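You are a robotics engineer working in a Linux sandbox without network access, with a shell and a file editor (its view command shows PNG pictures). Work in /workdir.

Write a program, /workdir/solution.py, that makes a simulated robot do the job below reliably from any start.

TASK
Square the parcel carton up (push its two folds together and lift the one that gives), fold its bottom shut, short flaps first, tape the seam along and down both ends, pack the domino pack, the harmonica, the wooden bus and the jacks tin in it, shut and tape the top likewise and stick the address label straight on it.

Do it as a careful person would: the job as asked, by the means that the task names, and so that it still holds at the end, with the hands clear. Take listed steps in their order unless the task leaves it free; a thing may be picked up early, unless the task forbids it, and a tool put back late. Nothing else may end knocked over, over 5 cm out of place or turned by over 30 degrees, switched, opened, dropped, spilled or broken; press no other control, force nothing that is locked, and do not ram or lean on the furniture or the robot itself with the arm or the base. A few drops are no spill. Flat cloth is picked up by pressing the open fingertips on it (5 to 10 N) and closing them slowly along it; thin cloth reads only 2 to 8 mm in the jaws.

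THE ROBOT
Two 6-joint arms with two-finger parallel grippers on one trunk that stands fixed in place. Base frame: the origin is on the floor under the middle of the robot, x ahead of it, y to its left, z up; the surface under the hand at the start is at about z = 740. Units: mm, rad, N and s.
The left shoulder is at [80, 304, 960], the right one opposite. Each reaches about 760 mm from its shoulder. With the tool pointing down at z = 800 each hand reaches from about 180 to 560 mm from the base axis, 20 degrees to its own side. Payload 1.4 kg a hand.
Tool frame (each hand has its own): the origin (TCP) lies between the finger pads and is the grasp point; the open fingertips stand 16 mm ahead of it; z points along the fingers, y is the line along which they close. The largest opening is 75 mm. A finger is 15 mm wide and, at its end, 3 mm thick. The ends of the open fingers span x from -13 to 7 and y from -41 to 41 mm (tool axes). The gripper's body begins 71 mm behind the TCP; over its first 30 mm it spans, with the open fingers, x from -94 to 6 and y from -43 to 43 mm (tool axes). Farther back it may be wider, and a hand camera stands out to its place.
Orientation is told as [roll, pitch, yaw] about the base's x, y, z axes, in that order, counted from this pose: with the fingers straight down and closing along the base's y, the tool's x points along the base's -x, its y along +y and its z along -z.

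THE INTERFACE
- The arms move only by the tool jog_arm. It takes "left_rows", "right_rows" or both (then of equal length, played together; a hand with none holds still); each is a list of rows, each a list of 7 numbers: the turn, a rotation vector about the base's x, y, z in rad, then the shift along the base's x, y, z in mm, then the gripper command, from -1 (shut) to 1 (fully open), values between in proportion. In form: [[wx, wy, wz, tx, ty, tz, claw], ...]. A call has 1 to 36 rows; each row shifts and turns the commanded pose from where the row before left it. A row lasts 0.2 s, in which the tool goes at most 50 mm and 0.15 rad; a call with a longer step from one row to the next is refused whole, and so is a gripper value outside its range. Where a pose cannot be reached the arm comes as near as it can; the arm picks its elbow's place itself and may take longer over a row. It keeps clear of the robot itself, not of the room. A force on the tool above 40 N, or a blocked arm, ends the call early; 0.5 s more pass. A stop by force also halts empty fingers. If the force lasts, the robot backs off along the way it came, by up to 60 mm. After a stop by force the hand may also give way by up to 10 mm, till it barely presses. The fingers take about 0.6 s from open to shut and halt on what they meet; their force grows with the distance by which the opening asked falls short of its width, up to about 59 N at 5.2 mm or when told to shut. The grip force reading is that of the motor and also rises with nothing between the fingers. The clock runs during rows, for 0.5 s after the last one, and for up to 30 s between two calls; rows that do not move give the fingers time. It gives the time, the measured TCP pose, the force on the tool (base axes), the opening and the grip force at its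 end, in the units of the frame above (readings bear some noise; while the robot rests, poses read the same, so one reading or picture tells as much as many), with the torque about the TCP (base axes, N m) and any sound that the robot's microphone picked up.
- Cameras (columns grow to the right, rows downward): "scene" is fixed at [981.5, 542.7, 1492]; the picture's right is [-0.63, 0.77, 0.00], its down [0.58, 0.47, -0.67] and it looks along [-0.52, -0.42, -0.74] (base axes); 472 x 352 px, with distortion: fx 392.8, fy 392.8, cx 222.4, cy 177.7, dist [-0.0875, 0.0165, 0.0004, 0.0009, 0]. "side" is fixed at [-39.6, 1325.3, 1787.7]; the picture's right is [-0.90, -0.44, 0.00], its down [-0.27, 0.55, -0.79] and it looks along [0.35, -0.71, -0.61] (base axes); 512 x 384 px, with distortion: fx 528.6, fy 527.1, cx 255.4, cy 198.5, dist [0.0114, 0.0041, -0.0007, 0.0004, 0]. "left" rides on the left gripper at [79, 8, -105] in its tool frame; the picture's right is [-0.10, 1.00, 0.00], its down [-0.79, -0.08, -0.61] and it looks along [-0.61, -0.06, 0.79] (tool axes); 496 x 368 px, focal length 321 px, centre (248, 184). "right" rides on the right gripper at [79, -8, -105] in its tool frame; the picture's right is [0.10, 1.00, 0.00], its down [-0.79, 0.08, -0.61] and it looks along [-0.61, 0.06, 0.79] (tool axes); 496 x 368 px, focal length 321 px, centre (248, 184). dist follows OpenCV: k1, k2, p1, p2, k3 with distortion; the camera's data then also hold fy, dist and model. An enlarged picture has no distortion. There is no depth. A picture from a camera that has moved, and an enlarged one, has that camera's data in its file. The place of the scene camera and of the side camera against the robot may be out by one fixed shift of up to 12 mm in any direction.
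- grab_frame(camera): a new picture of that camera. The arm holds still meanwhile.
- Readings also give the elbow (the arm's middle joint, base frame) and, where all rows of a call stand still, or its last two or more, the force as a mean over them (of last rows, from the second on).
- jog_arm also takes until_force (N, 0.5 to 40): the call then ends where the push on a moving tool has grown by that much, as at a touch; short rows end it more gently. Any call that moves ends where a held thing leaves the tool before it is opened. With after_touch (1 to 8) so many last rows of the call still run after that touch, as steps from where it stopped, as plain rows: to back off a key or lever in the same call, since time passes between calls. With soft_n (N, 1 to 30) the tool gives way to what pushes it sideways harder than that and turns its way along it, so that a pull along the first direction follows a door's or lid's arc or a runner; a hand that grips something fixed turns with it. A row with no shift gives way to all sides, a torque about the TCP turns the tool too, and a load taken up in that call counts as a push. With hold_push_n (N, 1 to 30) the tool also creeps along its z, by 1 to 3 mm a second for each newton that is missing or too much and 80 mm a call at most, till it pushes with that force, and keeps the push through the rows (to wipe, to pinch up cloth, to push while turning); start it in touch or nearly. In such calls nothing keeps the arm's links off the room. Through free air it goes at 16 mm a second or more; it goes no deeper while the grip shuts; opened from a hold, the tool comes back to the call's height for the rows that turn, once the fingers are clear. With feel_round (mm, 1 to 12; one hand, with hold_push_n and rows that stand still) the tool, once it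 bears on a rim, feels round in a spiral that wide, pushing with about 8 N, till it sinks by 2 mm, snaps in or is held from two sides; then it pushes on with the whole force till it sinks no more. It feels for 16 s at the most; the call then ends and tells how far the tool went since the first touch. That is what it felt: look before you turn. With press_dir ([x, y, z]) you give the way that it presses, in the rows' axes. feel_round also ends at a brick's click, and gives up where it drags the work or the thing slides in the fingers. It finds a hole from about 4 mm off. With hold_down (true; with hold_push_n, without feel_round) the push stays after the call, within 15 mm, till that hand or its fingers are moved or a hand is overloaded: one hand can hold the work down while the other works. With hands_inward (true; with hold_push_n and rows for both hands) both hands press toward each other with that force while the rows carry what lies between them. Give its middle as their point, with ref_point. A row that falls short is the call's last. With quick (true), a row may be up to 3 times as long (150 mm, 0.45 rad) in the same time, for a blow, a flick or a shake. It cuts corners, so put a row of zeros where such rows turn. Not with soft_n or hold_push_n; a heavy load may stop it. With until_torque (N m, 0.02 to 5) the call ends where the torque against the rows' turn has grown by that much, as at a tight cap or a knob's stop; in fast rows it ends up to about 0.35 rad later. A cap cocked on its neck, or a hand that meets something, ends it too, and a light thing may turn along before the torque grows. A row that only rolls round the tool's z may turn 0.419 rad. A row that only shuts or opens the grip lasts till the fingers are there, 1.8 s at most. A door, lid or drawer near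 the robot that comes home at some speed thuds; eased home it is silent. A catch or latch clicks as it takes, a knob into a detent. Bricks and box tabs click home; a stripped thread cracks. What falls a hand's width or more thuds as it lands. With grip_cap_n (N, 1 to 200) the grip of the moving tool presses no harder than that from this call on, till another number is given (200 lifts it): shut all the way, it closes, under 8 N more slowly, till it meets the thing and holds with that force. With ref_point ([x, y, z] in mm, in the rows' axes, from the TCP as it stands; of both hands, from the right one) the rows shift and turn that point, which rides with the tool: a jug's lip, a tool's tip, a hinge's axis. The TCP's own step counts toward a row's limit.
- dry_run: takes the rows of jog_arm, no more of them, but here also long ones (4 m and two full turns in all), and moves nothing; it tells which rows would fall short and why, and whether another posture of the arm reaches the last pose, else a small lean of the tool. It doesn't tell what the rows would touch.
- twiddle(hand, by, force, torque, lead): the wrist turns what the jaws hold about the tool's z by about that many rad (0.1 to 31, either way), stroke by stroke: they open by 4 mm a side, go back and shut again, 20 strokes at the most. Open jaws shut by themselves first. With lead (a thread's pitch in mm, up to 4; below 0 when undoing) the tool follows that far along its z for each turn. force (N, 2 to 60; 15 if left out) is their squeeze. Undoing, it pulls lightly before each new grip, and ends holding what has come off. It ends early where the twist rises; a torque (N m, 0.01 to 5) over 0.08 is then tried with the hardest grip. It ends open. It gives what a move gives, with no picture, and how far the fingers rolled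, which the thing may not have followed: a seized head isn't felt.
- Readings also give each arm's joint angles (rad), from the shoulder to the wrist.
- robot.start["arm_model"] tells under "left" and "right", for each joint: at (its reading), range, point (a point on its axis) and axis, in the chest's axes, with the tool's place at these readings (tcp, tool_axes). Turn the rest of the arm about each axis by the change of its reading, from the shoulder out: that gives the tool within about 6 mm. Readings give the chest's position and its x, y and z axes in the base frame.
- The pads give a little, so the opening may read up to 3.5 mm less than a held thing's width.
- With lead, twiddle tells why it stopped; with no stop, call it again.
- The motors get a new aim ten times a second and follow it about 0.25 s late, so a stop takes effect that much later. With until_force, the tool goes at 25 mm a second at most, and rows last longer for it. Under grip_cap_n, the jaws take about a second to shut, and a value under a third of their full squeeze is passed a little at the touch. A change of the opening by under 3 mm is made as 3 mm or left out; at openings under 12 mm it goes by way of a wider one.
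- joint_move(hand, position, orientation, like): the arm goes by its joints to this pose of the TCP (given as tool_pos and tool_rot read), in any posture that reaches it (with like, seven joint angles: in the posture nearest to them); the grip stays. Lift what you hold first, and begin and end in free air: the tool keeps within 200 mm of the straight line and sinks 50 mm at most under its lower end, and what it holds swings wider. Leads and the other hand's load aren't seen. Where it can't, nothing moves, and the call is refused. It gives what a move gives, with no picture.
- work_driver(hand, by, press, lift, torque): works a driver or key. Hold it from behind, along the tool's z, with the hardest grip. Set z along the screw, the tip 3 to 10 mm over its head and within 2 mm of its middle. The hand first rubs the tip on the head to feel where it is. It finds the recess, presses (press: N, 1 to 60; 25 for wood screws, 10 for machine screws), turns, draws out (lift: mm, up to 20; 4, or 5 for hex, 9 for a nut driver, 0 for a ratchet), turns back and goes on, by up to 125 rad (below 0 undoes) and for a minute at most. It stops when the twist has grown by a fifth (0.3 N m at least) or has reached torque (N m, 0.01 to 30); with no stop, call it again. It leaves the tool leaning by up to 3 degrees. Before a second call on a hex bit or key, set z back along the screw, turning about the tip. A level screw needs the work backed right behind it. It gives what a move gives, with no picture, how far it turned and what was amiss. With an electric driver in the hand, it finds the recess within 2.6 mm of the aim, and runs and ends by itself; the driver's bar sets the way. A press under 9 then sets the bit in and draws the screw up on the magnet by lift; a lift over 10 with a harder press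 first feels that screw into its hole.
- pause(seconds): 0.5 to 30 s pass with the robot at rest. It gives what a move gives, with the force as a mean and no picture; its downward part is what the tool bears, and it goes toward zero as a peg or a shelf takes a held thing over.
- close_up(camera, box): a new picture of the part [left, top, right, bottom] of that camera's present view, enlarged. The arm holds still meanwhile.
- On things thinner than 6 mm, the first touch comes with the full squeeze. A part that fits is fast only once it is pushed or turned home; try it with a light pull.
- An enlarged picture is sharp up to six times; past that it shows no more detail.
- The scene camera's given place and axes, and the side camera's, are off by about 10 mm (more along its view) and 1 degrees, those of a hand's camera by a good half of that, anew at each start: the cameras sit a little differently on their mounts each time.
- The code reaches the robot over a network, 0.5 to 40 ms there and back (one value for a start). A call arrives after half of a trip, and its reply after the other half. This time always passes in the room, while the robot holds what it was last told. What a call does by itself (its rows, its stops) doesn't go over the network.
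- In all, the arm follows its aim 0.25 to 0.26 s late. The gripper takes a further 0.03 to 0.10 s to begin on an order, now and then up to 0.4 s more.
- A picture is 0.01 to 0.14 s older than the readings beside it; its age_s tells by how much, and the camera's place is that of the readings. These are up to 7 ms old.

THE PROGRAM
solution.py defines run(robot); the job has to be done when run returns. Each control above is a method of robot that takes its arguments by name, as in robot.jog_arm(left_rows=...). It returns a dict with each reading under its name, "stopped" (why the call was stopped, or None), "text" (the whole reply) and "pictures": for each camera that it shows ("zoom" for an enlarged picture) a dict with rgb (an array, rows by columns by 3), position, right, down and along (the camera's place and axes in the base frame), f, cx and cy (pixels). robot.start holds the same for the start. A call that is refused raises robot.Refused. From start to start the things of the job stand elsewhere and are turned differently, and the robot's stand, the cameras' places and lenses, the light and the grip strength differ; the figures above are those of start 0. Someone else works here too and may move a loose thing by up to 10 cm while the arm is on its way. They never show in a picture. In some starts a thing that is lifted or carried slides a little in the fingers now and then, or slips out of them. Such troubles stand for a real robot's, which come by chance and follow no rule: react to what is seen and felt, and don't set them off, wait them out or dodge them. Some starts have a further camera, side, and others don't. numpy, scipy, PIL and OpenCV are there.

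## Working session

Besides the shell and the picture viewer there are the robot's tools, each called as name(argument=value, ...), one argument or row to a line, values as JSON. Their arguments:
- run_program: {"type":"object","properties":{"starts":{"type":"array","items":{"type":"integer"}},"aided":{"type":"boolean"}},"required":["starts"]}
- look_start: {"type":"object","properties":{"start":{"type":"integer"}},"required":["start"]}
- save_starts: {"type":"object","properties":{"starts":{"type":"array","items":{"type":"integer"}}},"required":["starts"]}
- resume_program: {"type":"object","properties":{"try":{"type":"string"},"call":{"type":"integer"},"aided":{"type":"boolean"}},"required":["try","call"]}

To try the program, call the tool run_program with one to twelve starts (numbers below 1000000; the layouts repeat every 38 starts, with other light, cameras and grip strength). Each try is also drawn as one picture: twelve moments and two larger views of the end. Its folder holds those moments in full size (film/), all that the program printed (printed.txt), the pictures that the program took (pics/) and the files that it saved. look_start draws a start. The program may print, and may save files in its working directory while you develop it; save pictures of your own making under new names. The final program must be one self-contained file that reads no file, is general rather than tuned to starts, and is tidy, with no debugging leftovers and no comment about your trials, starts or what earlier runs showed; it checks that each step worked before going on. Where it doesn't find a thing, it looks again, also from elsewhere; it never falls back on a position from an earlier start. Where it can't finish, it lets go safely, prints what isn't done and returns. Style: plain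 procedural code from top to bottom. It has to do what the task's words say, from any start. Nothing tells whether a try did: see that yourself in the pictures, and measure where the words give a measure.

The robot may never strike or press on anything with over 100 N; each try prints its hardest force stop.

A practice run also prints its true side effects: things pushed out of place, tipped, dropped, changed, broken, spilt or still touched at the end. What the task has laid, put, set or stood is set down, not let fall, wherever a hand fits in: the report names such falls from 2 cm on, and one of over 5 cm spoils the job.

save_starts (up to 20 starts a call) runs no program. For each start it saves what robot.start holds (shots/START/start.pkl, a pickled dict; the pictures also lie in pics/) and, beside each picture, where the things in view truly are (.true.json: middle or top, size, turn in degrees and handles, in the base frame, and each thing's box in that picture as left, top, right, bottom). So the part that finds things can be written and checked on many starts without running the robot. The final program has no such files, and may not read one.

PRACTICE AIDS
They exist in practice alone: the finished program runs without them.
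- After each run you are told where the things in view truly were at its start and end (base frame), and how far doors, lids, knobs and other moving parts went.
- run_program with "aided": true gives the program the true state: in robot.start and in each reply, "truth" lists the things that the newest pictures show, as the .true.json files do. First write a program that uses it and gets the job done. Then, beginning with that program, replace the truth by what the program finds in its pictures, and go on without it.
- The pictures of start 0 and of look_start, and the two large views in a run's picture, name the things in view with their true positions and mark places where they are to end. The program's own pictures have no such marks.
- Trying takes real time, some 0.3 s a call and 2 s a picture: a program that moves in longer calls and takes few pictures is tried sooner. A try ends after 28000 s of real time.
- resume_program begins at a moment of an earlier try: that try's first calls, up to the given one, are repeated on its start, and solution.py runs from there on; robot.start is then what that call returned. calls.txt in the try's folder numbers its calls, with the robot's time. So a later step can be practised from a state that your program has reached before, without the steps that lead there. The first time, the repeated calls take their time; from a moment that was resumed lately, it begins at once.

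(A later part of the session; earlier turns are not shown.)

```bash
cd /workdir; cat src/p6_tape.py src/p9_run.py
```

```text
# ---------------------------------------------------------------- taping

GUN_GRASP = vec(-48, -17.5, -4)         # the tool's place in the gun's frame
FINGER_EDGE = vec(6, 0, 16)
ROLLER_AT_WALL = HALF_LONG + CARD / 2 + ROLLER_RADIUS
FAR_SLANT, NEAR_SLANT, TAPE_END = 0.38, 0.88, -43


def gun_grasp(x, y, yaw):
    """The grasp on the lying gun's handle, tilted as far as the trunk allows, and the gun's pose in that hand."""
    Q = rot(Z * yaw)
    for tilt in np.arange(0.8, 0.34, -0.05):
        pose = vec(x, y, BOARD_TOP + GUN_HALF_WIDTH) + Q @ GUN_GRASP, Q @ pointing(0, tilt)
        q = motor_joints("right", pose)[0]
        if own_room("right", q, arm_balls("right", q, hand_balls("right", 55))) > -8:
            break
    return pose, (pointing(0, tilt).T @ -GUN_GRASP, pointing(0, tilt).T)


def note_gun(figures):
    state["gun"], state["solids"]["gun"] = figures, lying_gun(*figures)


def find_gun():
    """Measure the tape gun where it lies."""
    views = []
    for toward, distance in ((0, 330), (0.8, 400), (-0.8, 400)):
        views += look({"right": vec(*state["gun"][:2], BOARD_TOP)}, distance, toward, 1.3)
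        found, quality = see_gun(views)
        report("gun", views, found, quality)
        if quality > 0.6:
            note_gun(found)
            return found
    raise RuntimeError("the tape gun is not to be seen")


def gun_signal(view):
    return signal(view, ["red", "orange"], ["board", "wood", "white", "card"])


def gun_still_there():
    view = snapshot("right")
    found, quality = fit_shape([view], [gun_signal(view)], lambda f: lying_gun(*f, nose=False), state["gun"], vec(15, 15, 0.06))
    report("gun", [view], found, quality)
    return quality > 0.4 and norm(found[:2] - state["gun"][:2]) < 14


def take_gun():
    for _ in range(4):
        grasp, state["in hand"] = gun_grasp(*find_gun())
        travel({"right": raised(grasp, 65)}, opening=55)
        move({"right": [raised(grasp, 48)]}, 20)
        if gun_still_there() and not move({"right": [grasp]}, 20, until_force=16):
            grip(["right"], 0, 5, grip_cap_n=200)
            if 17 < jaw_width("right") < 27:
                pick_up("right", "gun", grasp)
                state.setdefault("gun home", state["gun"])
                move({"right": [raised(grasp, 80)]}, 20)
                return
            grip(["right"], 55)
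        move({"right": [raised(grasp, 80)]})
    raise RuntimeError("the tape gun cannot be taken")


def measure_gun_in_hand():
    """Where the gun sits in the fingers, from the hand's own camera."""
    view = snapshot("right")
    (p, R), (middle, turned) = view["tool"], state["in hand"]

    def held(f):
        return rot(f[3:]) @ middle + f[:3], rot(f[3:]) @ turned

    found, quality = fit_shape([view], [gun_signal(view)], lambda f: gun_solid(p + R @ held(f)[0], R @ held(f)[1], nose=False),
                               np.zeros(6), vec(3, 0.5, 3, 0.01, 0.08, 0.01))
    state["in hand"] = held(found)
    report("held gun", [view], found, quality)
    require(quality > 0.7, "the tape gun does not sit right in the fingers")


def put_gun_back():
    x, y, yaw = state["gun home"]
    middle, turned = state["in hand"]
    R = rot(Z * yaw) @ turned.T
    pose = vec(x, y, BOARD_TOP + GUN_HALF_WIDTH) - R @ middle, R
    travel({"right": raised(pose, 50)}, speed=30)
    settle({"right": raised(pose, 15)})
    move({"right": [raised(pose, -4)]}, 5, wait=1)
    grip(["right"], 55)
    let_go("right")
    note_gun(state.pop("gun home"))
    move({"right": [raised(pose, 75)]})


def roller_pose(top, near, in_hand, ahead, height, slant):
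    """The pose that has the gun's roller so far toward the seam's near end, and the roller's place in the tool's frame."""
    handle, across, at = near * np.sin(slant) + Z * np.cos(slant), cross(Z, near), in_hand[0] + in_hand[1] @ ROLLER
    return placing(top + near * ahead + Z * height, axes(-handle, cross(handle, across), across) @ in_hand[1].T, at), at


def room_to_tape(place, in_hand, doubt=0):
    """Above zero where the right arm gets to both ends of the seam, also if the carton is off this place by the doubt."""
    if doubt:
        return min(room_to_tape(place + s * doubt * off, in_hand) for off in np.diag((1, 1, 0.006)) for s in (1, -1))
    top, rooms = vec(*place[:2], carton_frame(*state["carton"])[0][2] + (LONG_WALL + CARD) / 2), []
    for step in ((-ROLLER_AT_WALL - 12, TAPE_END, FAR_SLANT), (ROLLER_AT_WALL, 8, NEAR_SLANT), (ROLLER_AT_WALL, TAPE_END, NEAR_SLANT)):
        q, margin = motor_joints("right", roller_pose(top, -heading(place[2]), in_hand, *step)[0])
        rooms.append(100 * margin)
    return min(*rooms, own_room("right", q, arm_balls("right", q, hand_balls("right", 22))) + 10)


def taping_place(in_hand):
    x, y, _ = state["board"]
    places = [vec(max(400, x - 120) + ahead, max(-100, y - 125) + aside, yaw)
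              for ahead in range(0, 61, 10) for aside in (0, 15, 30) for yaw in np.arange(0.05, 0.42, 0.05)]
    places.sort(key=lambda place: -room_to_tape(place, in_hand))
    return max(places[:60], key=lambda place: room_to_tape(place, in_hand, 12))


def tape_seam():
    """Hold the long flaps down, and lay one strip up the far end, along the seam and down the near end."""
    middle, along = carton_frame(*state["carton"])[:2]
    near, top = -along * np.sign(along[0]), middle + Z * (LONG_WALL + CARD) / 2
    across, wall = cross(Z, near), ROLLER_AT_WALL

    def holding(ahead, aside, inward, height=0, force=0):
        R = pointing(azimuth(-near) - inward, 0.75)
        return pushing("left", placing(top + near * ahead + across * aside + Z * height, R, FINGER_EDGE), -force * Z, FINGER_EDGE)

    def rolling(ahead, height, slant, forward=0, down=0):
        pose, at = roller_pose(top, near, state["in hand"], ahead, height, slant)
        return pushing("right", pose, near * forward - Z * down, at)

    def roll(*steps, speed=6):
        move({"right": [rolling(*step) for step in steps]}, speed, 0.06, wait=1)
        report("roller", [], (top, near), 0)

    park("right")
    travel({"left": holding(72, 0, 0.6, 85)}, opening=FULL_OPENING)
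    move({"left": [holding(72, 0, 0.6)]}, 15)
    move({"left": [holding(72, 0, 0.6, force=16)]}, 5, wait=2)
    expect_carton(long=SQUARE)
    take_gun()
    travel({"right": rolling(-wall - 12, 35, 0.6)}, speed=30)
    measure_gun_in_hand()
    move({"right": [rolling(-wall - 12, 0, 0.5), rolling(-wall - 12, TAPE_END, FAR_SLANT)]}, 20)
    measure_gun_in_hand()
    settle({"right": rolling(-wall - 9, TAPE_END, FAR_SLANT)})
    state["heard"] = ""
    roll((-wall, TAPE_END, FAR_SLANT, 6), speed=4)
    roll((-wall, -25, 0.4, 5), (-wall, -8, 0.42, 2), (-wall, 0, 0.45, 1.5))
    roll((4 - wall, 8, 0.52, 1, 1), (13 - wall, ROLLER_RADIUS, 0.6, 0, 5), (-80, ROLLER_RADIUS, 0.65, 0, 7))
    move({"left": [holding(72, 0, 0.6, 5), holding(72, 0, 0.6, 22)]}, 10)
    move({"left": [holding(60, -50, 0.9, 25), holding(30, -56, 1.2, 25), holding(-20, -56, 1.4, 25), holding(-20, -56, 1.4)]},
         20, opening=0)
    move({"left": [holding(-20, -56, 1.4, force=16)]}, 5, wait=1)
    roll((-30, ROLLER_RADIUS, 0.65, 0, 7), (50, ROLLER_RADIUS, 0.7, 0, 7), (100, ROLLER_RADIUS, NEAR_SLANT, 0, 5))
    roll((wall - 13, ROLLER_RADIUS, NEAR_SLANT, 1, 3), (wall - 1, 5, NEAR_SLANT, 1), (wall, -12, NEAR_SLANT, -2, 1), (wall, -30, NEAR_SLANT, -4, 1),
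         (wall, TAPE_END, NEAR_SLANT, -4, 1))
    in_one_piece = "rip" in state["heard"] and "snap" not in state["heard"]
    for slant in (0.62, 0.52, 0.42):
        if "snap" not in state["heard"]:
            roll((wall, TAPE_END, slant, -4, 1))
    roll((wall, TAPE_END, 0.7), (wall + 25, -35, 0.8), (wall + 15, 50, 0.8), speed=10)
    move({"left": [raised(tool_pose("left"), 10), raised(tool_pose("left"), 50)]}, 20)
    park("left")
    put_gun_back()
    return in_one_piece


def seam_taped():
    """Whether the latest views show tape, or its gleam, on every stretch of the seam."""
    top, Q = carton_frame(*state["carton"])[0] + Z * (LONG_WALL + CARD) / 2, rot(Z * carton_place()[2])
    signals = [signal(view, ["tape", "white"], ["card"]) for view in state["views"]]
    shares = [likeness(state["views"], signals, [(top + Q @ X * along, Q, vec(25, 10, 0.1))]) for along in (-75, -25, 25, 75)]
    report("seam", [], shares, min(shares))
    return min(shares) > 0


# ---------------------------------------------------------------- the job

def begin(robot):
    state.update(robot=robot, reading=robot.start, heard="", aim={}, mount={}, colour={}, items={},
                 opening={hand: FULL_OPENING for hand in HANDS}, errors={hand: np.zeros(15) for hand in HANDS},
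                 load={hand: np.zeros((0, 4)) for hand in HANDS}, holding=dict.fromkeys(HANDS),
                 solids={"table": [(vec(500, 0, 800), np.eye(3), vec(400, 800, 70)),
                                   (vec(700, 0, 900), np.eye(3), vec(110, 500, 200))]})
    resync(*HANDS)


def furnish(flat, gun, label):
    """Note what stands on the table; all beyond the board's far edge and its left end is kept clear of."""
    x, y, _ = state["board"]
    state["solids"] = {"table": [(vec(x + 200, y, 640), np.eye(3), vec(410, 900, 100)), *board_solid(*state["board"])],
                       "beyond": [(vec(x + 356, y, 857), rot(Y * 0.38), vec(60, 300, 190)),
                                  (vec(x, y + 660, 760), np.eye(3), vec(200, 140, 25))]}
    note_flat(flat)
    note_gun(gun)
    note_label(label)


def survey():
    """Calibrate on the board, and find the flat carton, the tape gun and the label."""
    views = [snapshot(hand) for hand in HANDS]
    for q in SURVEY:
        travel_joints({hand: vec(*q) for hand in HANDS})
        views += [snapshot(hand) for hand in HANDS]
    views, board, flat, misfits = calibrate(views)
    report("survey", views, (board, flat), np.median(misfits))
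    require(len(misfits) > 300 and np.median(misfits) < 1.5, "the board and the flat carton cannot be made out")
    views = [dict(view, free=unhidden(view)) for view in views]
    learn_colours(views, flat_solid(*flat), board_solid(*board))
    state.update(board=board, solids={})
    furnish(flat, see_gun([view for view in views if view["hand"] == "right"])[0],
            see_label([view for view in views if view["hand"] == "left"])[0])


def clear_board():
    """Find the things that are to be packed, and move those that lie where the carton is handled."""
    for hand in HANDS:
        find_items(hand, [name for name in PACKING if PACKING[name][0] == hand])
    for name in PACKING:
        balls = as_balls(state["solids"][name], (np.zeros(3), np.eye(3)))
        if (np.abs(balls[:, 1] - state["board"][1]) - balls[:, 3]).min() < 195:
            take_item(name)
            set_aside(name)


def place_flat():
    x, y, _ = state["board"]
    for _ in range(3):
        flat = see_flat()
        if room_to_raise(flat) > 7:
            return
        slide_flat(max((vec(max(x, 450) + ahead, y + aside, yaw) for ahead in (0, 15) for aside in (-10, 0, 10, 20)
                        for yaw in (-0.2, -0.1, 0)), key=room_to_raise))


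def raise_tube():
    if state["carton"][1][3] < 0.25:
        place_flat()
    if state["carton"][1][3] < 1.05:
        lift_fold()
        require(see_carton(shear=0.15)[3] > 1.05, "the fold has not stayed up")


def stand_tube():
    if state["carton"][0] == "lying":
        stand_up()
        see_carton(shear=0.1)
    require(state["carton"][0] == "on flaps", "the carton has not stood up")


def square_tube():
    true_up(np.radians(132), np.radians(91))
    require(abs(see_carton(shear=0.08)[3] - SQUARE) < 0.11, "the carton is not square")


def shut_short_flaps():
    if abs(wrap(state["carton"][1][2] - SQUARE, np.pi)) > 0.15 or norm(carton_place()[:2] - work_place(SQUARE)[:2]) > 35:
        turn_carton(work_place(SQUARE))
        see_carton()
        require(abs(wrap(state["carton"][1][2] - SQUARE, np.pi)) < 0.15, "the carton has not turned")
    fold_short_flaps(148)
    require(see_carton(short=0.2)[4:6].min() > 1.25, "a short flap has sprung back")
    expect_carton(short=SQUARE)


def turn_for_taping():
    in_hand = gun_grasp(*state["gun"])[1]
    goal = aim = taping_place(in_hand)
    for _ in range(3):
        turn_carton(aim)
        see_carton()
        report("taping room", [], goal * vec(1, 1, 100), room_to_tape(carton_place(), in_hand, 6))
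        if room_to_tape(carton_place(), in_hand, 6) > 0:
            return
        aim = aim + np.clip(goal - carton_place(), vec(-10, -10, -0.06), vec(10, 10, 0.06)) / 2
    require(room_to_tape(carton_place(), in_hand) > -5, "the ends of the seam are out of reach")


def shut_long_flaps():
    for hand in HANDS[::-1]:
        fold_long_flap(hand)
        require(see_carton(long=0.2)[4 + hinges("long")[hand][2]] > 0.6, "a long flap has not folded")


def tape():
    in_one_piece = tape_seam()
    flat = see_carton(long=0.15)[6:].min() > 1.25
    require(seam_taped() and flat and in_one_piece, "the seam is not taped from end to end")
    expect_carton(long=SQUARE)


def turn_up():
    if state["carton"][0] == "on flaps":
        turn_over()
        see_carton(long=0.1)
    require(state["carton"][0] == "on bottom", "the carton has not turned over")


def pack(name):
    if name not in state["items"]:
        return
    if reach_to_pack(carton_place()) < 0.15:
        turn_carton(packing_place())
        see_carton()
    if take_item(name)[2]:
        set_aside(name)
        take_item(name)
    put_in(name)
    see_carton()


def label():
    if "label laid" not in state:
        take_label()
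        lay_label()
    press_label(*see_laid_label())
    skew = np.degrees(see_laid_label()[1] - lid_spot()[1])
    print(f"The label lies {abs(skew):.0f} degrees off the seam's line.")


STEPS = (("look the table over", survey), ("clear the board", clear_board),
         ("raise the fold", raise_tube), ("stand the carton up", stand_tube), ("square the carton", square_tube),
         ("fold the bottom's short flaps", shut_short_flaps), ("turn the carton for taping", turn_for_taping),
         ("fold the bottom's long flaps", shut_long_flaps), ("tape the bottom", tape), ("turn the carton over", turn_up),
         *((f"pack the {name}", lambda name=name: pack(name)) for name in PACKING),
         ("fold the top's short flaps", shut_short_flaps), ("turn the carton for taping again", turn_for_taping),
         ("fold the top's long flaps", shut_long_flaps), ("tape the top", tape), ("stick the label on", label),
         ("take the hands away", lambda: park(*HANDS)))


def draw_back(hand):
    """Let go of the carton, note where a lost thing fell, and take the hand out of the work."""
    name, pose = state["holding"][hand], tool_pose(hand)
    if name not in (None, "label") and jaw_width(hand) < 10:
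        let_go(hand)
        if name == "gun":
            note_gun(vec(*pose[0][:2], state["gun"][2]))
        else:
            note_item(name, vec(*pose[0][:2], 0))
    resync(hand)
    if not state["holding"][hand]:
        grip([hand], max(jaw_width(hand), 30))
    move({hand: [within_reach(hand, backed_off(pose, 40)), within_reach(hand, raised(backed_off(pose, 40), 70))]}, 20)
    resync(hand)


def put_down(hand):
    name = state["holding"][hand]
    if name in PACKING:
        set_aside(name)
    elif name:
        put_gun_back() if name == "gun" else put_label_back()
    park(hand)


def succeeds(what, action):
    try:
        action()
    except (RuntimeError, ValueError, state["robot"].Refused) as trouble:
        print(f"Could not {what}: {trouble}")
        return False
    return True


def achieved(what, step):
    """Try a step up to three times; after each mishap the hands are freed and the carton is measured anew."""
    for _ in range(3):
        if succeeds(what, step):
            return True
        for remedy in (draw_back, put_down):
            for hand in HANDS:
                succeeds(f"free the {hand} hand", lambda: remedy(hand))
        if "carton" in state and "label laid" not in state:
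            succeeds("find the carton", lambda: see_carton(0.1, 0.1, 0.2))
    return False


def run(robot):
    begin(robot)
    for number, (what, step) in enumerate(STEPS):
        if not achieved(what, step):
            print("Not done:", ", ".join(what for what, _ in STEPS[number:]))
            return
    print("The parcel is packed, taped and labelled.")
```

```bash
cd /workdir; cat src/p2_camera.py src/p4_things.py; cat tools/lg.py tools/ov.py | head -80
```

```text
# ---------------------------------------------------------------- pictures

def place_camera(view, errors):
    """The view with its camera's true place and axes; errors[9:] is the shift and turn of its mount."""
    p, R = corrected(view["hand"], view["joints"], view["torques"], errors)
    offset, turned = view["mount"]
    return dict(view, tool=(p, R), eye=p + R @ (offset + errors[9:12]), axes=R @ rot(errors[12:15]) @ turned)


def project(view, points):
    """Pixel places and depths of points."""
    seen = (points - view["eye"]) @ view["axes"]
    return view["centre"] + view["focal"] * seen[..., :2] / np.maximum(seen[..., 2:], 1), seen[..., 2]


def sample(image, pixels, outside=0):
    flat = pixels.astype(np.float32).reshape(-1, pixels.shape[-2], 2)
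    values = cv2.remap(image, flat, None, cv2.INTER_LINEAR, borderValue=(outside,) * 3)
    return values.reshape(pixels.shape[:-1] + image.shape[2:])


def rays_through(view, pixels):
    ones = np.ones(pixels.shape[:-1] + (1,))
    return np.concatenate([(pixels - view["centre"]) / view["focal"], ones], -1) @ view["axes"].T


def unhidden(view):
    """1 where the picture shows the room, 0 where the robot is in the way."""
    p, R = view["tool"]
    own = view["own"][view["own"][:, 2] > -100]
    balls = np.vstack([np.column_stack([p + own[:, :3] @ R.T, own[:, 3] + 3]), view["other"] + vec(0, 0, 0, 14)])
    height, width = view["rgb"].shape[:2]
    rays = rays_through(view, np.dstack(np.meshgrid(np.arange(1.5, width, 4), np.arange(1.5, height, 4))))
    rays /= np.linalg.norm(rays, axis=2, keepdims=True)
    offsets = balls[:, :3] - view["eye"]
    free = (rays @ offsets.T < np.sqrt(np.abs((offsets ** 2).sum(1) - balls[:, 3] ** 2))).all(2)
    return cv2.resize(cv2.morphologyEx(free.astype(np.float32), cv2.MORPH_OPEN, np.ones((5, 5))), (width, height))


def make_view(hand, picture):
    p, R = read_pose(hand)
    q, other = joints_for(hand, p, R)[0], OTHER[hand]
    turned = axes(picture["right"], picture["down"], picture["along"])
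    view = dict(hand=hand, joints=q, torques=weight_torques(hand, q), rgb=picture["rgb"].astype(np.float32),
                focal=picture["f"], centre=vec(picture["cx"], picture["cy"]) - 0.5,
                mount=(R.T @ (picture["position"] - p), R.T @ turned), own=hand_balls(hand, jaw_width(hand)),
                other=arm_balls(other, present_joints(other), hand_balls(other, jaw_width(other))))
    view = place_camera(view, state["errors"][hand])
    return dict(view, free=unhidden(view))


def snapshot(hand):
    return make_view(hand, command("grab_frame", camera=hand)["pictures"][hand])


def vantage(hand, target, distance, toward, steep, others=()):
    """Joint angles from which the hand's camera sees the target, about so far off and in about that direction."""
    offset, turned = state["mount"][hand]
    sight = unit(turned @ vec(0, -0.2, 1))
    across = unit(Y - sight * sight[1])
    in_tool, here, options = axes(sight, across, cross(sight, across)), present_joints(hand), []
    for aside in np.arange(-1.6, 1.61, 0.4):
        for slope in np.clip(steep + vec(-0.4, -0.2, 0, 0.2), 0.3, 1.5):
            facing = rot(Z * (toward + aside)) @ rot(Y * slope)
            for roll in np.arange(-2, 2.1, 0.5):
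                R = facing @ rot(X * roll) @ in_tool.T
                for scale in (0.8, 1, 1.2):
                    q, margin = motor_joints(hand, (target - facing[:, 0] * distance * scale - R @ offset, R))
                    cost = (aside * np.cos(slope)) ** 2 + 2 * (slope - steep) ** 2 + 3 * (scale - 1) ** 2
                    if margin > 0.12:
                        options.append((cost + 0.02 * norm(q - here) ** 2, *q))
    boxes, tool = obstacles(), tool_balls(hand)
    for option in sorted(options):
        q = vec(*option[1:])
        if clearance(hand, q, tool, boxes) > 25 and all(balls_gap(arm_balls(hand, q, tool), other) > 70 for other in others):
            return q
    raise RuntimeError(f"the {hand} camera cannot be aimed at {target.round()}")


def look(targets, distance, toward=1.2, steep=0.95):
    """Views of the hands' targets; each hand looks inward by `toward` from straight ahead."""
    goals, taken = {}, [arm_balls(hand, present_joints(hand), tool_balls(hand)) for hand in HANDS if hand not in targets]
    for hand, target in targets.items():
        state["opening"][hand] = state["opening"][hand] if state["holding"][hand] else FULL_OPENING
        goals[hand] = vantage(hand, target, distance, -SIDE[hand] * toward, steep, taken)
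        taken.append(arm_balls(hand, goals[hand], tool_balls(hand)))
    travel_joints(goals)
    return [snapshot(hand) for hand in targets]


def ground_grid(x_range, y_range, z, cell):
    xs, ys = np.meshgrid(np.arange(*x_range, cell), np.arange(*y_range, cell), indexing="ij")
    return np.stack([xs, ys, np.full(xs.shape, z)], -1).astype(float)


def evidence(views, images, points):
    """Sum over the views of their images at the points, and how many views see each point."""
    total, count = 0, 0
    for view, image in zip(views, images):
        pixels, depth = project(view, points)
        seen = sample(view["free"], pixels) * (depth > 30)
        total, count = total + seen * sample(image, pixels), count + seen
    return total, count


def first_hits(view, pixels, boxes):
    """For each pixel the number of the stacked box that it shows, -1 for none."""
    middles, Rs, halves = boxes
    start, way = (view["eye"] - middles)[:, None] @ Rs, rays_through(view, pixels)[None] @ Rs + 1e-12
    one, two = (-halves[:, None] - start) / way, (halves[:, None] - start) / way
    enter, leave = np.minimum(one, two).max(2), np.maximum(one, two).min(2)
    enter = np.where((enter < leave) & (enter > 0), enter, np.inf)
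    return np.where(np.isinf(enter.min(0)), -1, enter.argmin(0))


def edge_marks(solid, spacing):
    """Marks along all edges of a solid: box number, place in that box's half sizes, and the edge's axis."""
    marks = []
    for number, (_, _, half) in enumerate(solid):
        for axis in range(3):
            count = int(2 * half[axis] / spacing + 0.4)
            for along in (np.arange(count) + 0.5) / max(count, 1) * 2 - 1:
                marks += [(number, *np.roll([along, a, b], axis), axis) for a in (-1, 1) for b in (-1, 1)]
    marks = np.array(marks)
    return marks[:, 0].astype(int), marks[:, 1:4], marks[:, 4].astype(int)


def mark_points(boxes, numbers, places):
    middles, Rs, halves = boxes
    return middles[numbers] + (Rs[numbers] @ (places * halves[numbers])[..., None])[..., 0]


def outline(view, solid, others, marks):
    """The marks on a solid's outline: box numbers, places, pixels, outward normals and the box of `others` behind."""
    numbers, places, axis = marks
    boxes = stack(solid + others)
    points = mark_points(boxes, numbers, places)
    pixels, depth = project(view, points)
    along = project(view, points + boxes[1][numbers, :, axis])[0] - pixels
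    normals = along[:, ::-1] * vec(1, -1) / (np.linalg.norm(along, axis=1)[:, None] + 1e-9)
    keep = (depth > 30) & (sample(view["free"], pixels) > 0.9)
    numbers, places, pixels, normals = numbers[keep], places[keep], pixels[keep], normals[keep]
    one, two = (first_hits(view, pixels + s * 0.3 * normals, boxes) for s in (-1, 1))
    swap = two == numbers
    inner, outer = np.where(swap, two, one), np.where(swap, one, two)
    keep = (inner == numbers) & ((outer < 0) | (outer >= len(solid)))
    normals = np.where(swap[:, None], -normals, normals)
    return [part[keep] for part in (numbers, places, pixels, normals, np.maximum(outer - len(solid), -1))]


def find_edges(view, signal, pixels, normals, reach):
    """Along each normal, where the signal drops from above to below zero: the pixel, and whether there is one."""
    if not len(pixels):
        return pixels, np.zeros(0, bool)
    steps = np.arange(-reach - 4, reach + 4.1, 0.5)
    line = pixels[:, None] + steps[None, :, None] * normals[:, None]
    sideways = (normals[:, ::-1] * vec(1, -1))[:, None]
    profile = sum(sample(signal, line + k * sideways) for k in (-1.5, 0, 1.5)) / 3
    sums, at, rows = np.cumsum(profile, 1), np.arange(8, len(steps) - 8), np.arange(len(pixels))
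    contrast = np.minimum(sums[:, at - 1] - sums[:, at - 7], sums[:, at] - sums[:, at + 6]) / 6
    drop = profile[:, at - 2] - profile[:, at + 2]
    free = sample(view["free"], line)
    usable = (contrast > 0.1) & (free[:, at - 6] > 0.9) & (free[:, at + 6] > 0.9)
    worth = np.where(usable, drop * (1 - 0.4 * np.abs(steps[at]) / reach), 0)
    best = np.clip(worth.argmax(1), 1, len(at) - 2)
    before, peak, after = (drop[rows, best + k] for k in (-1, 0, 1))
    fine = np.clip(0.25 * (before - after) / np.minimum(before - 2 * peak + after, -1e-6), -0.5, 0.5)
    return pixels + (steps[at][best] + fine)[:, None] * normals, worth[rows, best] > 0.2


def warmth(view):
    """About 1 on card and -1 on the green board."""
    red, green = view["rgb"][..., 0], view["rgb"][..., 1]
    return 8 * (red - green) / (red + green + 20)


# ---------------------------------------------------------------- finding things

# Ranges of log(red / green), log(blue / green) and log brightness, counted from the carton's colour.
COLOURS = {"card": ((-0.06, 0.15), (-0.2, 0.06), (-9, 0.3)), "shaded card": ((-0.04, 0.6), (-0.7, 0.06), (-9, -0.45)),
           "board": ((-0.8, -0.33), (0.08, 0.42), (-9, 9)),
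           "wood": ((-0.2, -0.04), (0.03, 0.22), (-0.3, 9)), "blue": ((-9, -0.35), (0.55, 9), (-9, 9)),
           "red": ((0.2, 9), (0.0, 9), (-9, 9)), "yellow": ((-0.35, -0.03), (-9, -0.1), (-9, 9)),
           "lit yellow": ((-0.35, -0.17), (-9, 0.17), (0.25, 9)), "deep yellow": ((-0.35, 0.18), (-9, -0.65), (-9, 9)),
           "tape": ((-9, 9), (-9, -0.25), (-9, 9)),
           "orange": ((0.0, 9), (-9, -0.12), (-9, 9)), "steel": ((-0.3, -0.12), (0.19, 0.5), (-1.5, 9)),
           "white": ((-0.34, -0.12), (0.24, 0.55), (0.0, 9)), "black": ((-0.36, -0.1), (0.27, 0.7), (-9, -0.5))}
# The things to pack: their size, the colours of their upper part, and that part's size.
ITEMS = {"domino pack": (vec(90, 46, 28), ["blue"], vec(90, 46, 28)), "jacks tin": (vec(52, 52, 28), ["red"], vec(52, 52, 28)),
         "wooden bus": (vec(80, 32, 30), ["yellow", "lit yellow", "deep yellow"], vec(79, 25, 24)),
         "harmonica": (vec(102, 28, 20), ["steel"], vec(90, 25, 5))}
FEEDER, LABEL = vec(118, 120, 75), vec(100, 76, 0.4)
ROLL, ROLLER, ROLLER_RADIUS, GUN_HALF_WIDTH = vec(38, 11, 0), vec(142, -51, 0), 11.5, 29
CORNERS = vec(*[(i, j, k) for i in (-1, 1) for j in (-1, 1) for k in (-1, 1)])


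def silhouette(view, solid):
    """1 where the picture would show the solid."""
    middles, Rs, halves = stack(solid)
    pixels, depths = project(view, middles[:, None] + (CORNERS * halves[:, None]) @ Rs.transpose(0, 2, 1))
    mask = np.zeros(view["free"].shape, np.uint8)
    for corners in (pixels[depths.min(1) > 15] * 16).astype(np.int32):
        cv2.fillConvexPoly(mask, cv2.convexHull(corners), 1, cv2.LINE_8, 4)
    return mask


def log_colours(view):
    red, green, blue = np.log(cv2.GaussianBlur(view["rgb"], (3, 3), 0.6) + 6).transpose(2, 0, 1)
    return np.dstack([red - green, blue - green, green])


def learn_colours(views, flat, board):
    """Each camera's colour of card, and how strongly it tells the board from that."""
    for hand in HANDS:
        on_card, on_board = [], []
        for view in (view for view in views if view["hand"] == hand):
            colours, free, card = log_colours(view), view["free"] > 0.9, silhouette(view, flat) > 0
            on_card.append(colours[free & card])
            on_board.append(colours[free & ~card & (silhouette(view, board) > 0) & (warmth(view) < 0)])
        card = np.median(np.vstack(on_card), 0)
        strength = norm((np.median(np.vstack(on_board), 0) - card)[:2]) / 0.55
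        state["colour"][hand] = card, vec(strength, strength, 1)


def coloured(view, names):
    """From 0 to 1, how well each pixel has one of these colours."""
    if "tints" not in view:
        card, strength = state["colour"][view["hand"]]
        view["tints"] = ((log_colours(view) - card) / strength).astype(np.float32)
    fits = []
    for name in names:
        low, high = np.array(COLOURS[name], np.float32).T
        fits.append(np.minimum(view["tints"] - low, high - view["tints"]).min(2))
    return np.clip(np.max(fits, 0) / 0.05 + 0.5, 0, 1)


def signal(view, own, around=("board", "wood"), hidden_by=()):
    """1 on a thing's own colours, -1 on those round it, 0 where the picture does not tell."""
    inside = coloured(view, own)
    image = (inside - coloured(view, around) * (1 - inside)) * view["free"]
    covering = [box for name in hidden_by for box in state["solids"].get(name, [])]
    return image * (1 - cv2.dilate(silhouette(view, covering), np.ones((5, 5)))) if covering else image


def covered(views, images, solid):
    """The sum of the views' images over the solid's silhouettes."""
    masks = [silhouette(view, solid) for view in views]
    return sum(cv2.mean(image, mask)[0] * cv2.countNonZero(mask) for image, mask in zip(images, masks))


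def likeness(views, signals, solid):
    """The signals' mean on the solid: near 1 where it is truly there."""
    return covered(views, signals, solid) / (covered(views, [view["free"] for view in views], solid) + 300)


def fit_shape(views, signals, shape, guess, spread, rounds=16):
    """The figures for which shape(figures) covers most of the signals, and their likeness."""
    chance, size = np.random.default_rng(0), len(guess)
    middle, scatter, best = np.zeros(size), np.eye(size), np.zeros(size)
    for _ in range(rounds):
        trials = np.vstack([best, chance.multivariate_normal(middle, scatter, 8 * size + 16)])
        worth = [covered(views, signals, shape(guess + trial * spread)) - 3 * trial @ trial for trial in trials]
        elite = trials[np.argsort(worth)[::-1][:len(trials) // 5]]
        scatter = 0.35 * scatter + 0.65 * (elite - middle).T @ (elite - middle) / len(elite)
        middle, best = elite.mean(0), elite[0]
    figures = guess + middle * spread
    return figures, likeness(views, signals, shape(figures))


def search_map(views, signals, z, half, near=None):
    """The best place and yaw, on or just off the board, for a level rectangle at height z."""
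    x, y, _ = state["board"]
    grid = ground_grid((x - 290, x + 260), (y - 560, y + 560), z, 4)
    if near is not None:
        grid = ground_grid((near[0] - 190, near[0] + 190), (near[1] - 190, near[1] + 190), z, 4)
    total, count = evidence(views, signals, grid)
    inside = (np.abs(grid[..., :2] - (x, y)) < BOARD_HALF[:2] + (35, 50)).all(-1)
    return best_rectangle((total / (count + 0.7) + 0.25) * inside - 0.25, grid, half, 8, np.arange(0, np.pi, 0.15))


def item_shape(name, middle, R, part=0):
    """A thing as a solid: all of it, or with part = 2 its coloured part."""
    half = ITEMS[name][part] / 2
    middle = middle + R[:, 2] * (ITEMS[name][0][2] / 2 - half[2])
    return drum(middle, R, half[0], half[2]) if name == "jacks tin" else [(middle, R, half)]


def item_solid(name, x, y, yaw, part=0):
    """A thing that lies on the board, or on the table beside it."""
    beyond = (np.abs((vec(x, y) - state["board"][:2]) @ rot(Z * state["board"][2])[:2, :2]) - BOARD_HALF[:2]).max()
    ground = BOARD_TOP - np.interp(beyond, (-3, 15), (0, 2 * BOARD_HALF[2]))
    return item_shape(name, vec(x, y, ground + ITEMS[name][0][2] / 2), rot(Z * yaw), part)


def gun_solid(middle, R, nose=True):
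    """The tape gun: x runs from the handle to the roller, z along the roller."""
    solid = [(middle + R @ vec(x, -17.5, 0), R, vec(21.5, 11.5, 16)) for x in (-131.5, -88.5, -45.5)]
    solid += drum(middle + R @ ROLL, R, 54, 25)
    if nose:
        solid += [(middle + R @ vec(112, -36, 0), R @ rot(Z * -0.5), vec(42, 18, GUN_HALF_WIDTH)),
                  (middle + R @ ROLL, R, vec(22, 22, GUN_HALF_WIDTH))]
    return solid


def lying_gun(x, y, yaw, nose=True):
    return gun_solid(vec(x, y, BOARD_TOP + GUN_HALF_WIDTH), rot(Z * yaw), nose)


def feeder_solid(x, y, yaw):
    return [(vec(x, y, BOARD_TOP + FEEDER[2] / 2), rot(Z * yaw), FEEDER / 2)]


def label_solid(x, y, yaw, z=BOARD_TOP + FEEDER[2]):
    return [(vec(x, y, z), rot(Z * yaw), LABEL / 2)]


def see_item(name, views, near=None):
    size, colours, seen = ITEMS[name]
    signals = [signal(view, colours, hidden_by=("gun", "feeder", "label", "carton")) for view in views]
    guess = search_map(views, signals, BOARD_TOP + size[2], seen[:2] / 2, near)
    figures, quality = fit_shape(views, signals, lambda f: item_solid(name, *f, 2), guess, vec(5, 5, 0.12))
    solid = item_solid(name, *figures, 2)
    wider = [(middle, R, half + vec(14, 14, 0)) for middle, R, half in solid]
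    return figures, quality * (covered(views, signals, wider) < 1.45 * covered(views, signals, solid))


def see_gun(views):
    def signals(own, around=("board", "wood")):
        return [signal(view, own, around, ["carton"]) for view in views]

    hub = search_map(views, [a + 0.6 * b for a, b in zip(signals(["orange"], ["board"]), signals(["red"], ["wood"]))],
                     BOARD_TOP + 54, vec(47, 47))
    yaws = np.arange(-np.pi, np.pi, 0.04)
    handles = vec(*hub[:2], BOARD_TOP + 45) + np.array([[rot(Z * yaw) @ vec(x, -28, 0) for x in range(-185, -70, 8)]
                                                        for yaw in yaws])
    total, count = evidence(views, signals(["red"]), handles)
    yaw = yaws[(total / (count + 0.7)).sum(1).argmax()]
    guess = vec(*(hub[:2] - (rot(Z * yaw) @ ROLL)[:2]), yaw)
    return fit_shape(views, signals(["red", "orange"]), lambda f: lying_gun(*f, nose=False), guess, vec(6, 6, 0.06))


def see_label(views):
    signals = [signal(view, ["white"], ["board", "wood", "black"]) for view in views]
    guess = search_map(views, signals, BOARD_TOP + FEEDER[2], LABEL[:2] / 2)
    figures, quality = fit_shape(views, signals, lambda f: label_solid(*f), guess, vec(4, 4, 0.08))
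    return vec(*figures[:2], wrap(figures[2], np.pi)), quality
"""python tools/lg.py RUN [starts,] [v|from-to]: logs"""
import sys,glob,re
run=sys.argv[1];st=sys.argv[2].split(',') if len(sys.argv)>2 and sys.argv[2]!='all' else None;v=sys.argv[3] if len(sys.argv)>3 else None
for f in sorted(glob.glob(f'/workdir/runs/{run}_*/log.txt'),key=lambda f:int(re.search(r'start(\d+)',f)[1])):
    s=re.search(r'start(\d+)',f)[1]
    if st and s not in st: continue
    print('#####',s);n=0
    for l in open(f):
        m=re.search(r'\[(\d+)\]',l[:12]);n=int(m[1]) if m else n
        if v and '-' in v:
            a,b=map(int,v.split('-'))
            if a<=n<=b: print(l.rstrip())
        elif v=='v' or (v and v!='v' and re.search(v,l)) or (not v and not l.startswith('  [')): print(l.rstrip())
"""python tools/ov.py cols scale RUN_START:CALL[:i,j] ... : views of reports with the found solid"""
import sys;sys.path.insert(0,'/workdir/dev');sys.path.insert(0,'/workdir/tools')
from dbg import *;from mont import mont
G=load();ims=[];lab=[]
for a in sys.argv[3:]:
    a=a.split(':');r,s=a[0].split('_')
    for f in sorted(glob.glob(f'/workdir/runs/{r}_start{s}/rep/{int(a[1]):03d}_*.pkl')):
        R=pickle.load(open(f,'rb'));S=R['state'];G['state'].update(S);t=R['tag'];fd=R['found']
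        for i,v in enumerate(R['views']):
            if len(a)>2 and str(i) not in a[2].split(','): continue
            v=fat(G,v);p,Q=v['tool']
            sol={'carton':lambda:G['carton_solid'](S['carton'][0],fd),'flat':lambda:G['flat_solid'](*fd),'gun':lambda:G['lying_gun'](*fd),'label':lambda:G['label_solid'](*fd),
                 'held gun':lambda:G['gun_solid'](p+Q@S['in hand'][0],Q@S['in hand'][1])}.get(t,lambda:G['item_solid'](t,*fd) if t in G['ITEMS'] else fd if isinstance(fd,list) else [])()
            ims.append(overlay(G,v,[sol] if not os.environ.get('RAW') else []));lab.append(f'{s}:{a[1]} {v["hand"]} {t} {R["q"]:.2f}')
mont(ims,'/workdir/v/a.png',int(sys.argv[1]),float(sys.argv[2]),lab)
```

```bash
cd /workdir; cat dev/dbg.py; cat dev/t_carton.py
```

```text
"""dev run: steps with checkpoints, reports against the truth"""
import os,sys,traceback
from drv import *
import lib
class Fake: pass
def true_carton(T):
    b=Fake();b.s={'truth':list(T.values())}
    c,R,th=lib.cfit(b,(),quiet=True);return c,R,th,b.now
def overlay(G,v,solids,col=(0,255,255)):
    im=np.ascontiguousarray(v['rgb'][...,::-1].clip(0,255).astype('u1'))
    for s in solids:
        for m,R,h in s:
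            P=m+(G['CORNERS']*h)@R.T;px,d=G['project'](v,P)
            if d.min()<15: continue
            for a in range(8):
                for k in(1,2,4):
                    if not a&k: cv2.line(im,tuple((px[a]*8).astype(int)),tuple((px[a+k]*8).astype(int)),col,1,cv2.LINE_AA,3)
    return im
def slim(v): return dict({k:x for k,x in v.items() if k not in('tints','warmth','free')},rgb=cv2.imencode('.png',v['rgb'].astype('u1'))[1])
def fat(G,v):
    v=dict(v,rgb=cv2.imdecode(v['rgb'],1).astype('f4'));return dict(v,free=G['unhidden'](v))
def main(robot,stop=None,patch=None):
    G=load();S=G['state'];D=dict(n=0,T={},all={},k=0,t=time.time(),c=time.process_time());L=open('log.txt','w');os.makedirs('ck',exist_ok=True);os.makedirs('rep',exist_ok=True)
    def log(*a): print(*a,file=L,flush=True)
    def command(name,**kw):
        r=getattr(robot,name)(**kw);D['n']+=1
        if 'left_tool_pos' in r: S['reading']=r
        if name=='jog_arm':
            D['T']={};h=[l for l in r['text'].split('\n') if 'heard' in l or 'out of reach' in l]
            log('  [%d] %s'%(D['n'],''.join(k[0] for k in kw if 'rows' in k)),*['%s %s F%s w%.1f'%(k[0],G['tip_place'](k).round(),np.round(r[k+'_force']),r[k+'_grip_width']) for k in G['HANDS'] if k+'_rows' in kw],r['stopped'] or '',*[x[:150] for x in h])
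        else:
            D['T'].update({t['name']:t for t in r.get('truth') or []});D['all'].update(D['T'])
        return r
    def report(tag,views,found,q):
        D['k']+=1;T=D['T'];o=''
        if tag=='carton': D['st'],found=found
        pickle.dump(dict(tag=tag,st=D.get('st'),views=[slim(v) for v in views],found=found,q=q,T=T,all=D['all'],state={k:v for k,v in S.items() if k not in('robot','reading','views')}),open('rep/%03d_%s.pkl'%(D['n'],tag.replace(' ','_')),'wb'))
        try: o=compare(G,tag,found,T,D['all'])
        except Exception as e: o='no truth '+repr(e)[:40] if T else str(np.round(found,2))
        log('[%d] %s q%.2f %s'%(D['n'],tag,q,o))
    def say(*a):
        t=' '.join(map(str,a));tb=sys.exc_info()[2];print('[%d]'%D['n'],t[:130])
        log('!! [%d]'%D['n'],t[:400],*(['%s:%d'%(f.name,f.lineno) for f in traceback.extract_tb(tb)[1:]] if tb else []))
    G.update(print=say,command=command,report=report,log=log,D=D);first=0
    if robot.start['time_s']>1:
        key=lambda r:np.r_[r['left_tool_pos'],r['right_tool_pos'],r['time_s']*.02,r['left_grip_width'],r['right_grip_width']]
        best=min((np.abs(pickle.load(open(f,'rb'))-key(robot.start)).sum(),-os.path.getmtime(f),f) for f in glob.glob('/workdir/runs/*/ck/*.key'))
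        st,first,d=pickle.load(open(best[2][:-3]+'pkl','rb'));S.update(st,robot=robot,reading=robot.start);D.update(n=d['n'],all=d['all']);log('resumed',best[2],'%.1f'%best[0])
        names=[s[0] for s in G['STEPS']];first=names.index(first)
    else: G['begin'](robot)
    if patch: patch(G)
    for name,step in G['STEPS'][first:]:
        r=S['reading'];f='ck/%03d'%D['n']
        pickle.dump(({k:v for k,v in S.items() if k not in('robot','reading','views')},name,D),open(f+'.pkl','wb'))
        pickle.dump(np.r_[r['left_tool_pos'],r['right_tool_pos'],r['time_s']*.02,r['left_grip_width'],r['right_grip_width']],open(f+'.key','wb'))
        log('=== [%d] %s  t=%.0f real=%.0f cpu=%.0f'%(D['n'],name,r['time_s'],time.time()-D['t'],time.process_time()-D['c']))
        if stop and stop in name: print('stopped before',name);break
        try:
            if not G['achieved'](name,step): print('FAILED',name);break
        except Exception as e:
            log(traceback.format_exc()[-900:]);print('CRASH',name,repr(e)[:150]);break
    else: log('=== [%d] end t=%.0f real=%.0f cpu=%.0f'%(D['n'],S['reading']['time_s'],time.time()-D['t'],time.process_time()-D['c']))
def compare(G,tag,found,T,ALL):
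    S=G['state'];deg=np.degrees;wrap=G['wrap']
    if tag in('seam','hanging label'): return str(np.round(np.array(found)*(100 if tag=='seam' else [1,1,57.3])))
    if tag=='taping room': return str(found)
    if tag=='survey': return 'board %s flat %s'%(found[0],found[1])
    g=gauge(G,ALL,S['board']);P=lambda c:g(dict(centre=c,yaw=0))[0];dy=g(dict(centre=[0,0,0],yaw=0))[1]
    if tag=='flat':
        c,y=g(T['parcel carton']);y+=np.pi/2;c=c-G['rot'](G['Z']*y)@G['Y']*75
        return 'at %s %.1f err %s %.1f'%(found[:2],deg(found[2]),found[:2]-c[:2],deg(found[2]-y))
    if tag=='carton':
        c,R,th,now=true_carton(T);c=P(c);st=G['D']['st'];m=G['carton_frame'](st,found)[0];y=np.arctan2(R[1,0],R[0,0])+dy
        end='top' if st=='on bottom' else 'bottom'
        Qc=G['rot'](G['Z']*wrap(y,np.pi));ins=[(n[:3],((P(t['centre'])-c)@Qc).round().astype(int).tolist(),int(wrap(t['yaw']-deg(y),180)),t['tilt']) for n,t in T.items() if (n in G['ITEMS'] or n=='address label') and np.linalg.norm((P(t['centre'])-c)[:2])<120]
        return (str(ins).replace(' ','')+' ' if ins else '')+'%s %s %.1f sh %.1f fl %s | err %s %.1f wz %.2f TRUE sh %.1f fl %s'%(st,found[:2],deg(found[2]),deg(found[3]),deg(found[4:]).round(),m-c,deg(wrap(found[2]-y,np.pi)),R[2,2],deg(th or 0),[round(now.get(n+' '+end+' flap',-99)) for n in('left','right','back','front')])
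    name={'gun':'red tape gun','label':'address label'}.get(tag,tag)
    if name in T:
        c,y=g(T[name]);return 'at %s %.1f err %s %.1f tilt %d'%(found[:2],deg(found[2]),found[:2]-c[:2],deg(wrap(found[2]-y-(tag=='label')*np.pi/2,np.pi)),T[name]['tilt'])
    if tag=='held gun':
        t=T['red tape gun'];p,R=G['tool_pose']('right');m,Q=S['in hand'];c=P(t['centre']);h=P(t['handles'][0])
        return '%s %s err centre %s handle %s tilt %.1f'%(found[:3],deg(found[3:]),p+R@m-c,p+R@(m+Q@lib.A(-93.5,-17.3,0))-h,deg(np.arccos((R@Q)[2,2]))-t['tilt'])
    if tag.startswith('held '):
        t=T[tag[5:]];m,Q,_=found[0];return 'err %s tilt %.0f/%d'%(m-P(t['centre']),deg(np.arccos(min(1,Q[2,2]))),t['tilt'])
    if tag=='roller':
        top,near=found;p,R=G['tool_pose']('right');m,Q=S['in hand'];d=p+R@(m+Q@G['ROLLER'])-top;Rg=R@Q
        return 'along %.1f side %.1f up %.1f psi %.2f roll %.2f yaw %.2f'%(d@near,d@np.cross(G['Z'],near),d[2],np.arctan2(-Rg[:,0]@near,-Rg[2,0]),Rg[2,2],Rg[:,2]@near)
    return str(np.round(found,2))
"""refit saved carton reports with variants of the signal: python t_carton.py RUNGLOB"""
import sys;sys.path.insert(0,'/workdir/dev')
from dbg import *
G=load();S=G['state'];vec=G['vec'];deg=np.degrees
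def variant(V,k):
    if k is None: return V,G['card_signals'](V)
    W=[];sg=[]
    for v in V:
        over=cv2.erode(G['silhouette'](v,G['board_solid'](*S['board'])),np.ones((7,7)))
        G['coloured'](v,['card']);v=dict(v,free=v['free']*np.where(over,1,k).astype('f4'))
        a=G['signal'](v,["card","shaded card","wood","orange"],["board","white","black","steel"],["gun"])
        b=G['signal'](v,["card","shaded card","orange"],["board","wood","white","black","steel"],["gun"])
        W.append(v);sg.append(np.where(over,a,b))
    return W,sg
KS=(None,.5,.25,.1)
def job(f):
    R=pickle.load(open(f,'rb'));S.update(R['state']);st,fg=S['carton'];fg=fg.copy();V0=[fat(G,v) for v in R['views'][:2]]
    try: c,Q,th,now=true_carton(R['T'])
    except Exception: return
    g=gauge(G,R['all'],S['board']);c=g(dict(centre=c,yaw=0))[0];y=np.arctan2(Q[1,0],Q[0,0])+g(dict(centre=[0,0,0],yaw=0))[1]
    end='top' if st=='on bottom' else 'bottom';fl=[now.get(n+' '+end+' flap',np.nan) for n in('left','right','back','front')]
    fixed=st=='on bottom' or fg[4]>1
    if fixed: fg[3]=np.pi/2
    fg[4:6]=np.pi/2*(fg[4]>1);out=[]
    for k in KS:
        V,sg=variant(V0,k);sp=vec(12,12,.08,.003 if fixed else .08,*[.12 if fg[4] else .003]*2,.2,.2)
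        r=G['fit_shape'](V,sg,lambda f:G['carton_solid'](st,[*f,*fg[3:]]),fg[:3],2*sp[:3],10)[0]
        fd,q=G['fit_shape'](V,sg,lambda f:G['carton_solid'](st,f),vec(*r,*fg[3:]),sp*vec(.5,.5,.5,1,1,1,1,1),22)
        e=G['carton_frame'](st,fd)[0]-c
        out.append([q,e[0],e[1],deg(G['wrap'](fd[2]-y,np.pi)),np.nan if fixed else deg(fd[3]-th),np.mean(deg(fd[4:6]))-np.mean(fl[:2]) if fg[4] else np.nan,np.abs(np.sort(deg(fd[6:]))-np.sort(fl[2:])).max()])
    return out
if __name__=='__main__':
    from multiprocessing import Pool
    F=[f for g in sys.argv[1:] for f in sorted(glob.glob(f'/workdir/runs/{g}_*/rep/*_carton.pkl'))]
    O=np.array([o for o in Pool(2).map(job,F) if o]);np.set_printoptions(precision=2,suppress=True,linewidth=150);print(len(O),'q x y yaw shear short long')
    for i,k in enumerate(KS): print(k,'mean',np.nanmean(O[:,i],0),'sd',np.nanstd(O[:,i],0),'max',np.nanmax(np.abs(O[:,i]),0)[1:].round(0),'qmin',np.sort(O[:,i,0])[:3])
```

```bash
cd /workdir; python3 tools/lg.py 091 all 'short flap|carton q' | grep -B1 -A0 'sprung' | cut -c1-220; ls runs/091_start50/rep | tr '\n' ' '
```

```text
[305] carton q0.84 [('dom',[6,-3,-26],1,0),('har',[8,-46,-30],2,0),('woo',[-2,42,-28],0,0),('jac',[11,-4,2],62,0)] on bottom [423.9 -25.7] 88.5 sh 90.0 fl [47. 42. -2.  1.] | err [ 1.5  2.5 -0. ] 0.6 wz 1.00 TRUE sh 88.6
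!! [305] Could not fold the top's short flaps: a short flap has sprung back shut_short_flaps:88 require:24
--
[322] carton q0.84 [('dom',[5,-3,-26],0,0),('har',[7,-46,-30],1,0),('woo',[-2,43,-28],-1,0),('jac',[10,-4,2],61,0)] on bottom [424.2 -25.9] 88.4 sh 91.5 fl [49. 43. -1.  2.] | err [ 1.4  2.  -0.1] 0.2 wz 1.00 TRUE sh 88.
!! [322] Could not fold the top's short flaps: a short flap has sprung back shut_short_flaps:88 require:24
--
[339] carton q0.84 [('dom',[5,-4,-26],0,0),('har',[7,-47,-30],1,0),('woo',[-2,43,-28],-1,0),('jac',[10,-4,2],61,0)] on bottom [424.1 -26.9] 88.1 sh 92.0 fl [52. 44. -1.  2.] | err [ 1.2  1.  -0.1] -0.0 wz 1.00 TRUE sh 88
!! [339] Could not fold the top's short flaps: a short flap has sprung back shut_short_flaps:88 require:24
--
[99] carton q0.82 on flaps [418.   12.6] 89.0 sh 92.7 fl [46. 55.  0.  0.] | err [3.6 3.2 0.2] 0.1 wz -1.00 TRUE sh 92.0 fl [92, 93, -3, 0]
!! [99] Could not fold the bottom's short flaps: a short flap has sprung back shut_short_flaps:88 require:24
--
[115] carton q0.82 on flaps [417.2  12.7] 89.0 sh 91.7 fl [58. 89. -2.  0.] | err [2.7 3.  0.2] 0.1 wz -1.00 TRUE sh 91.8 fl [95, 94, -3, 0]
!! [115] Could not fold the bottom's short flaps: a short flap has sprung back shut_short_flaps:88 require:24
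--
[131] carton q0.82 on flaps [417.7  12.2] 88.8 sh 91.7 fl [61. 91. -2.  0.] | err [3.  2.6 0.2] -0.3 wz -1.00 TRUE sh 91.6 fl [96, 95, -3, 0]
!! [131] Could not fold the bottom's short flaps: a short flap has sprung back shut_short_flaps:88 require:24
--
[436] carton q0.89 [('dom',[7,-2,-26],2,0),('har',[7,-47,-30],0,0),('woo',[2,43,-28],1,0),('jac',[7,0,2],-54,0)] on bottom [426.3 -28.8] 88.9 sh 93.2 fl [46. 44. -1.  1.] | err [ 3.4  0.8 -0.1] 0.2 wz 1.00 TRUE sh 87.4 f
!! [436] Could not fold the top's short flaps: a short flap has sprung back shut_short_flaps:88 require:24
--
[453] carton q0.89 [('dom',[7,-2,-26],2,0),('har',[7,-47,-30],0,0),('woo',[2,43,-28],1,0),('jac',[7,0,2],-54,0)] on bottom [425.2 -28.7] 88.6 sh 92.5 fl [57. 43. -2.  1.] | err [ 1.7  1.  -0.1] -0.3 wz 1.00 TRUE sh 87.4 
!! [453] Could not fold the top's short flaps: a short flap has sprung back shut_short_flaps:88 require:24
--
[470] carton q0.89 [('dom',[7,-2,-26],2,0),('har',[6,-47,-30],0,0),('woo',[3,43,-28],1,0),('jac',[6,0,2],-54,0)] on bottom [425.4 -28.8] 88.4 sh 92.5 fl [58. 44. -2.  1.] | err [ 2.   0.5 -0. ] -0.5 wz 1.00 TRUE sh 87.4 
!! [470] Could not fold the top's short flaps: a short flap has sprung back shut_short_flaps:88 require:24
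033_survey.pkl 035_domino_pack.pkl 035_harmonica.pkl 035_jacks_tin.pkl 037_wooden_bus.pkl 040_flat.pkl 049_flat.pkl 067_carton.pkl 078_carton.pkl 091_carton.pkl 099_carton.pkl 108_carton.pkl 115_carton.pkl 124_carton.pkl 131_carton.pkl 140_carton.pkl 
```

```bash
cd /workdir; RAW=1 python3 tools/ov.py 2 1 091_50:99 091_46:305
```

```text
(no output)
```

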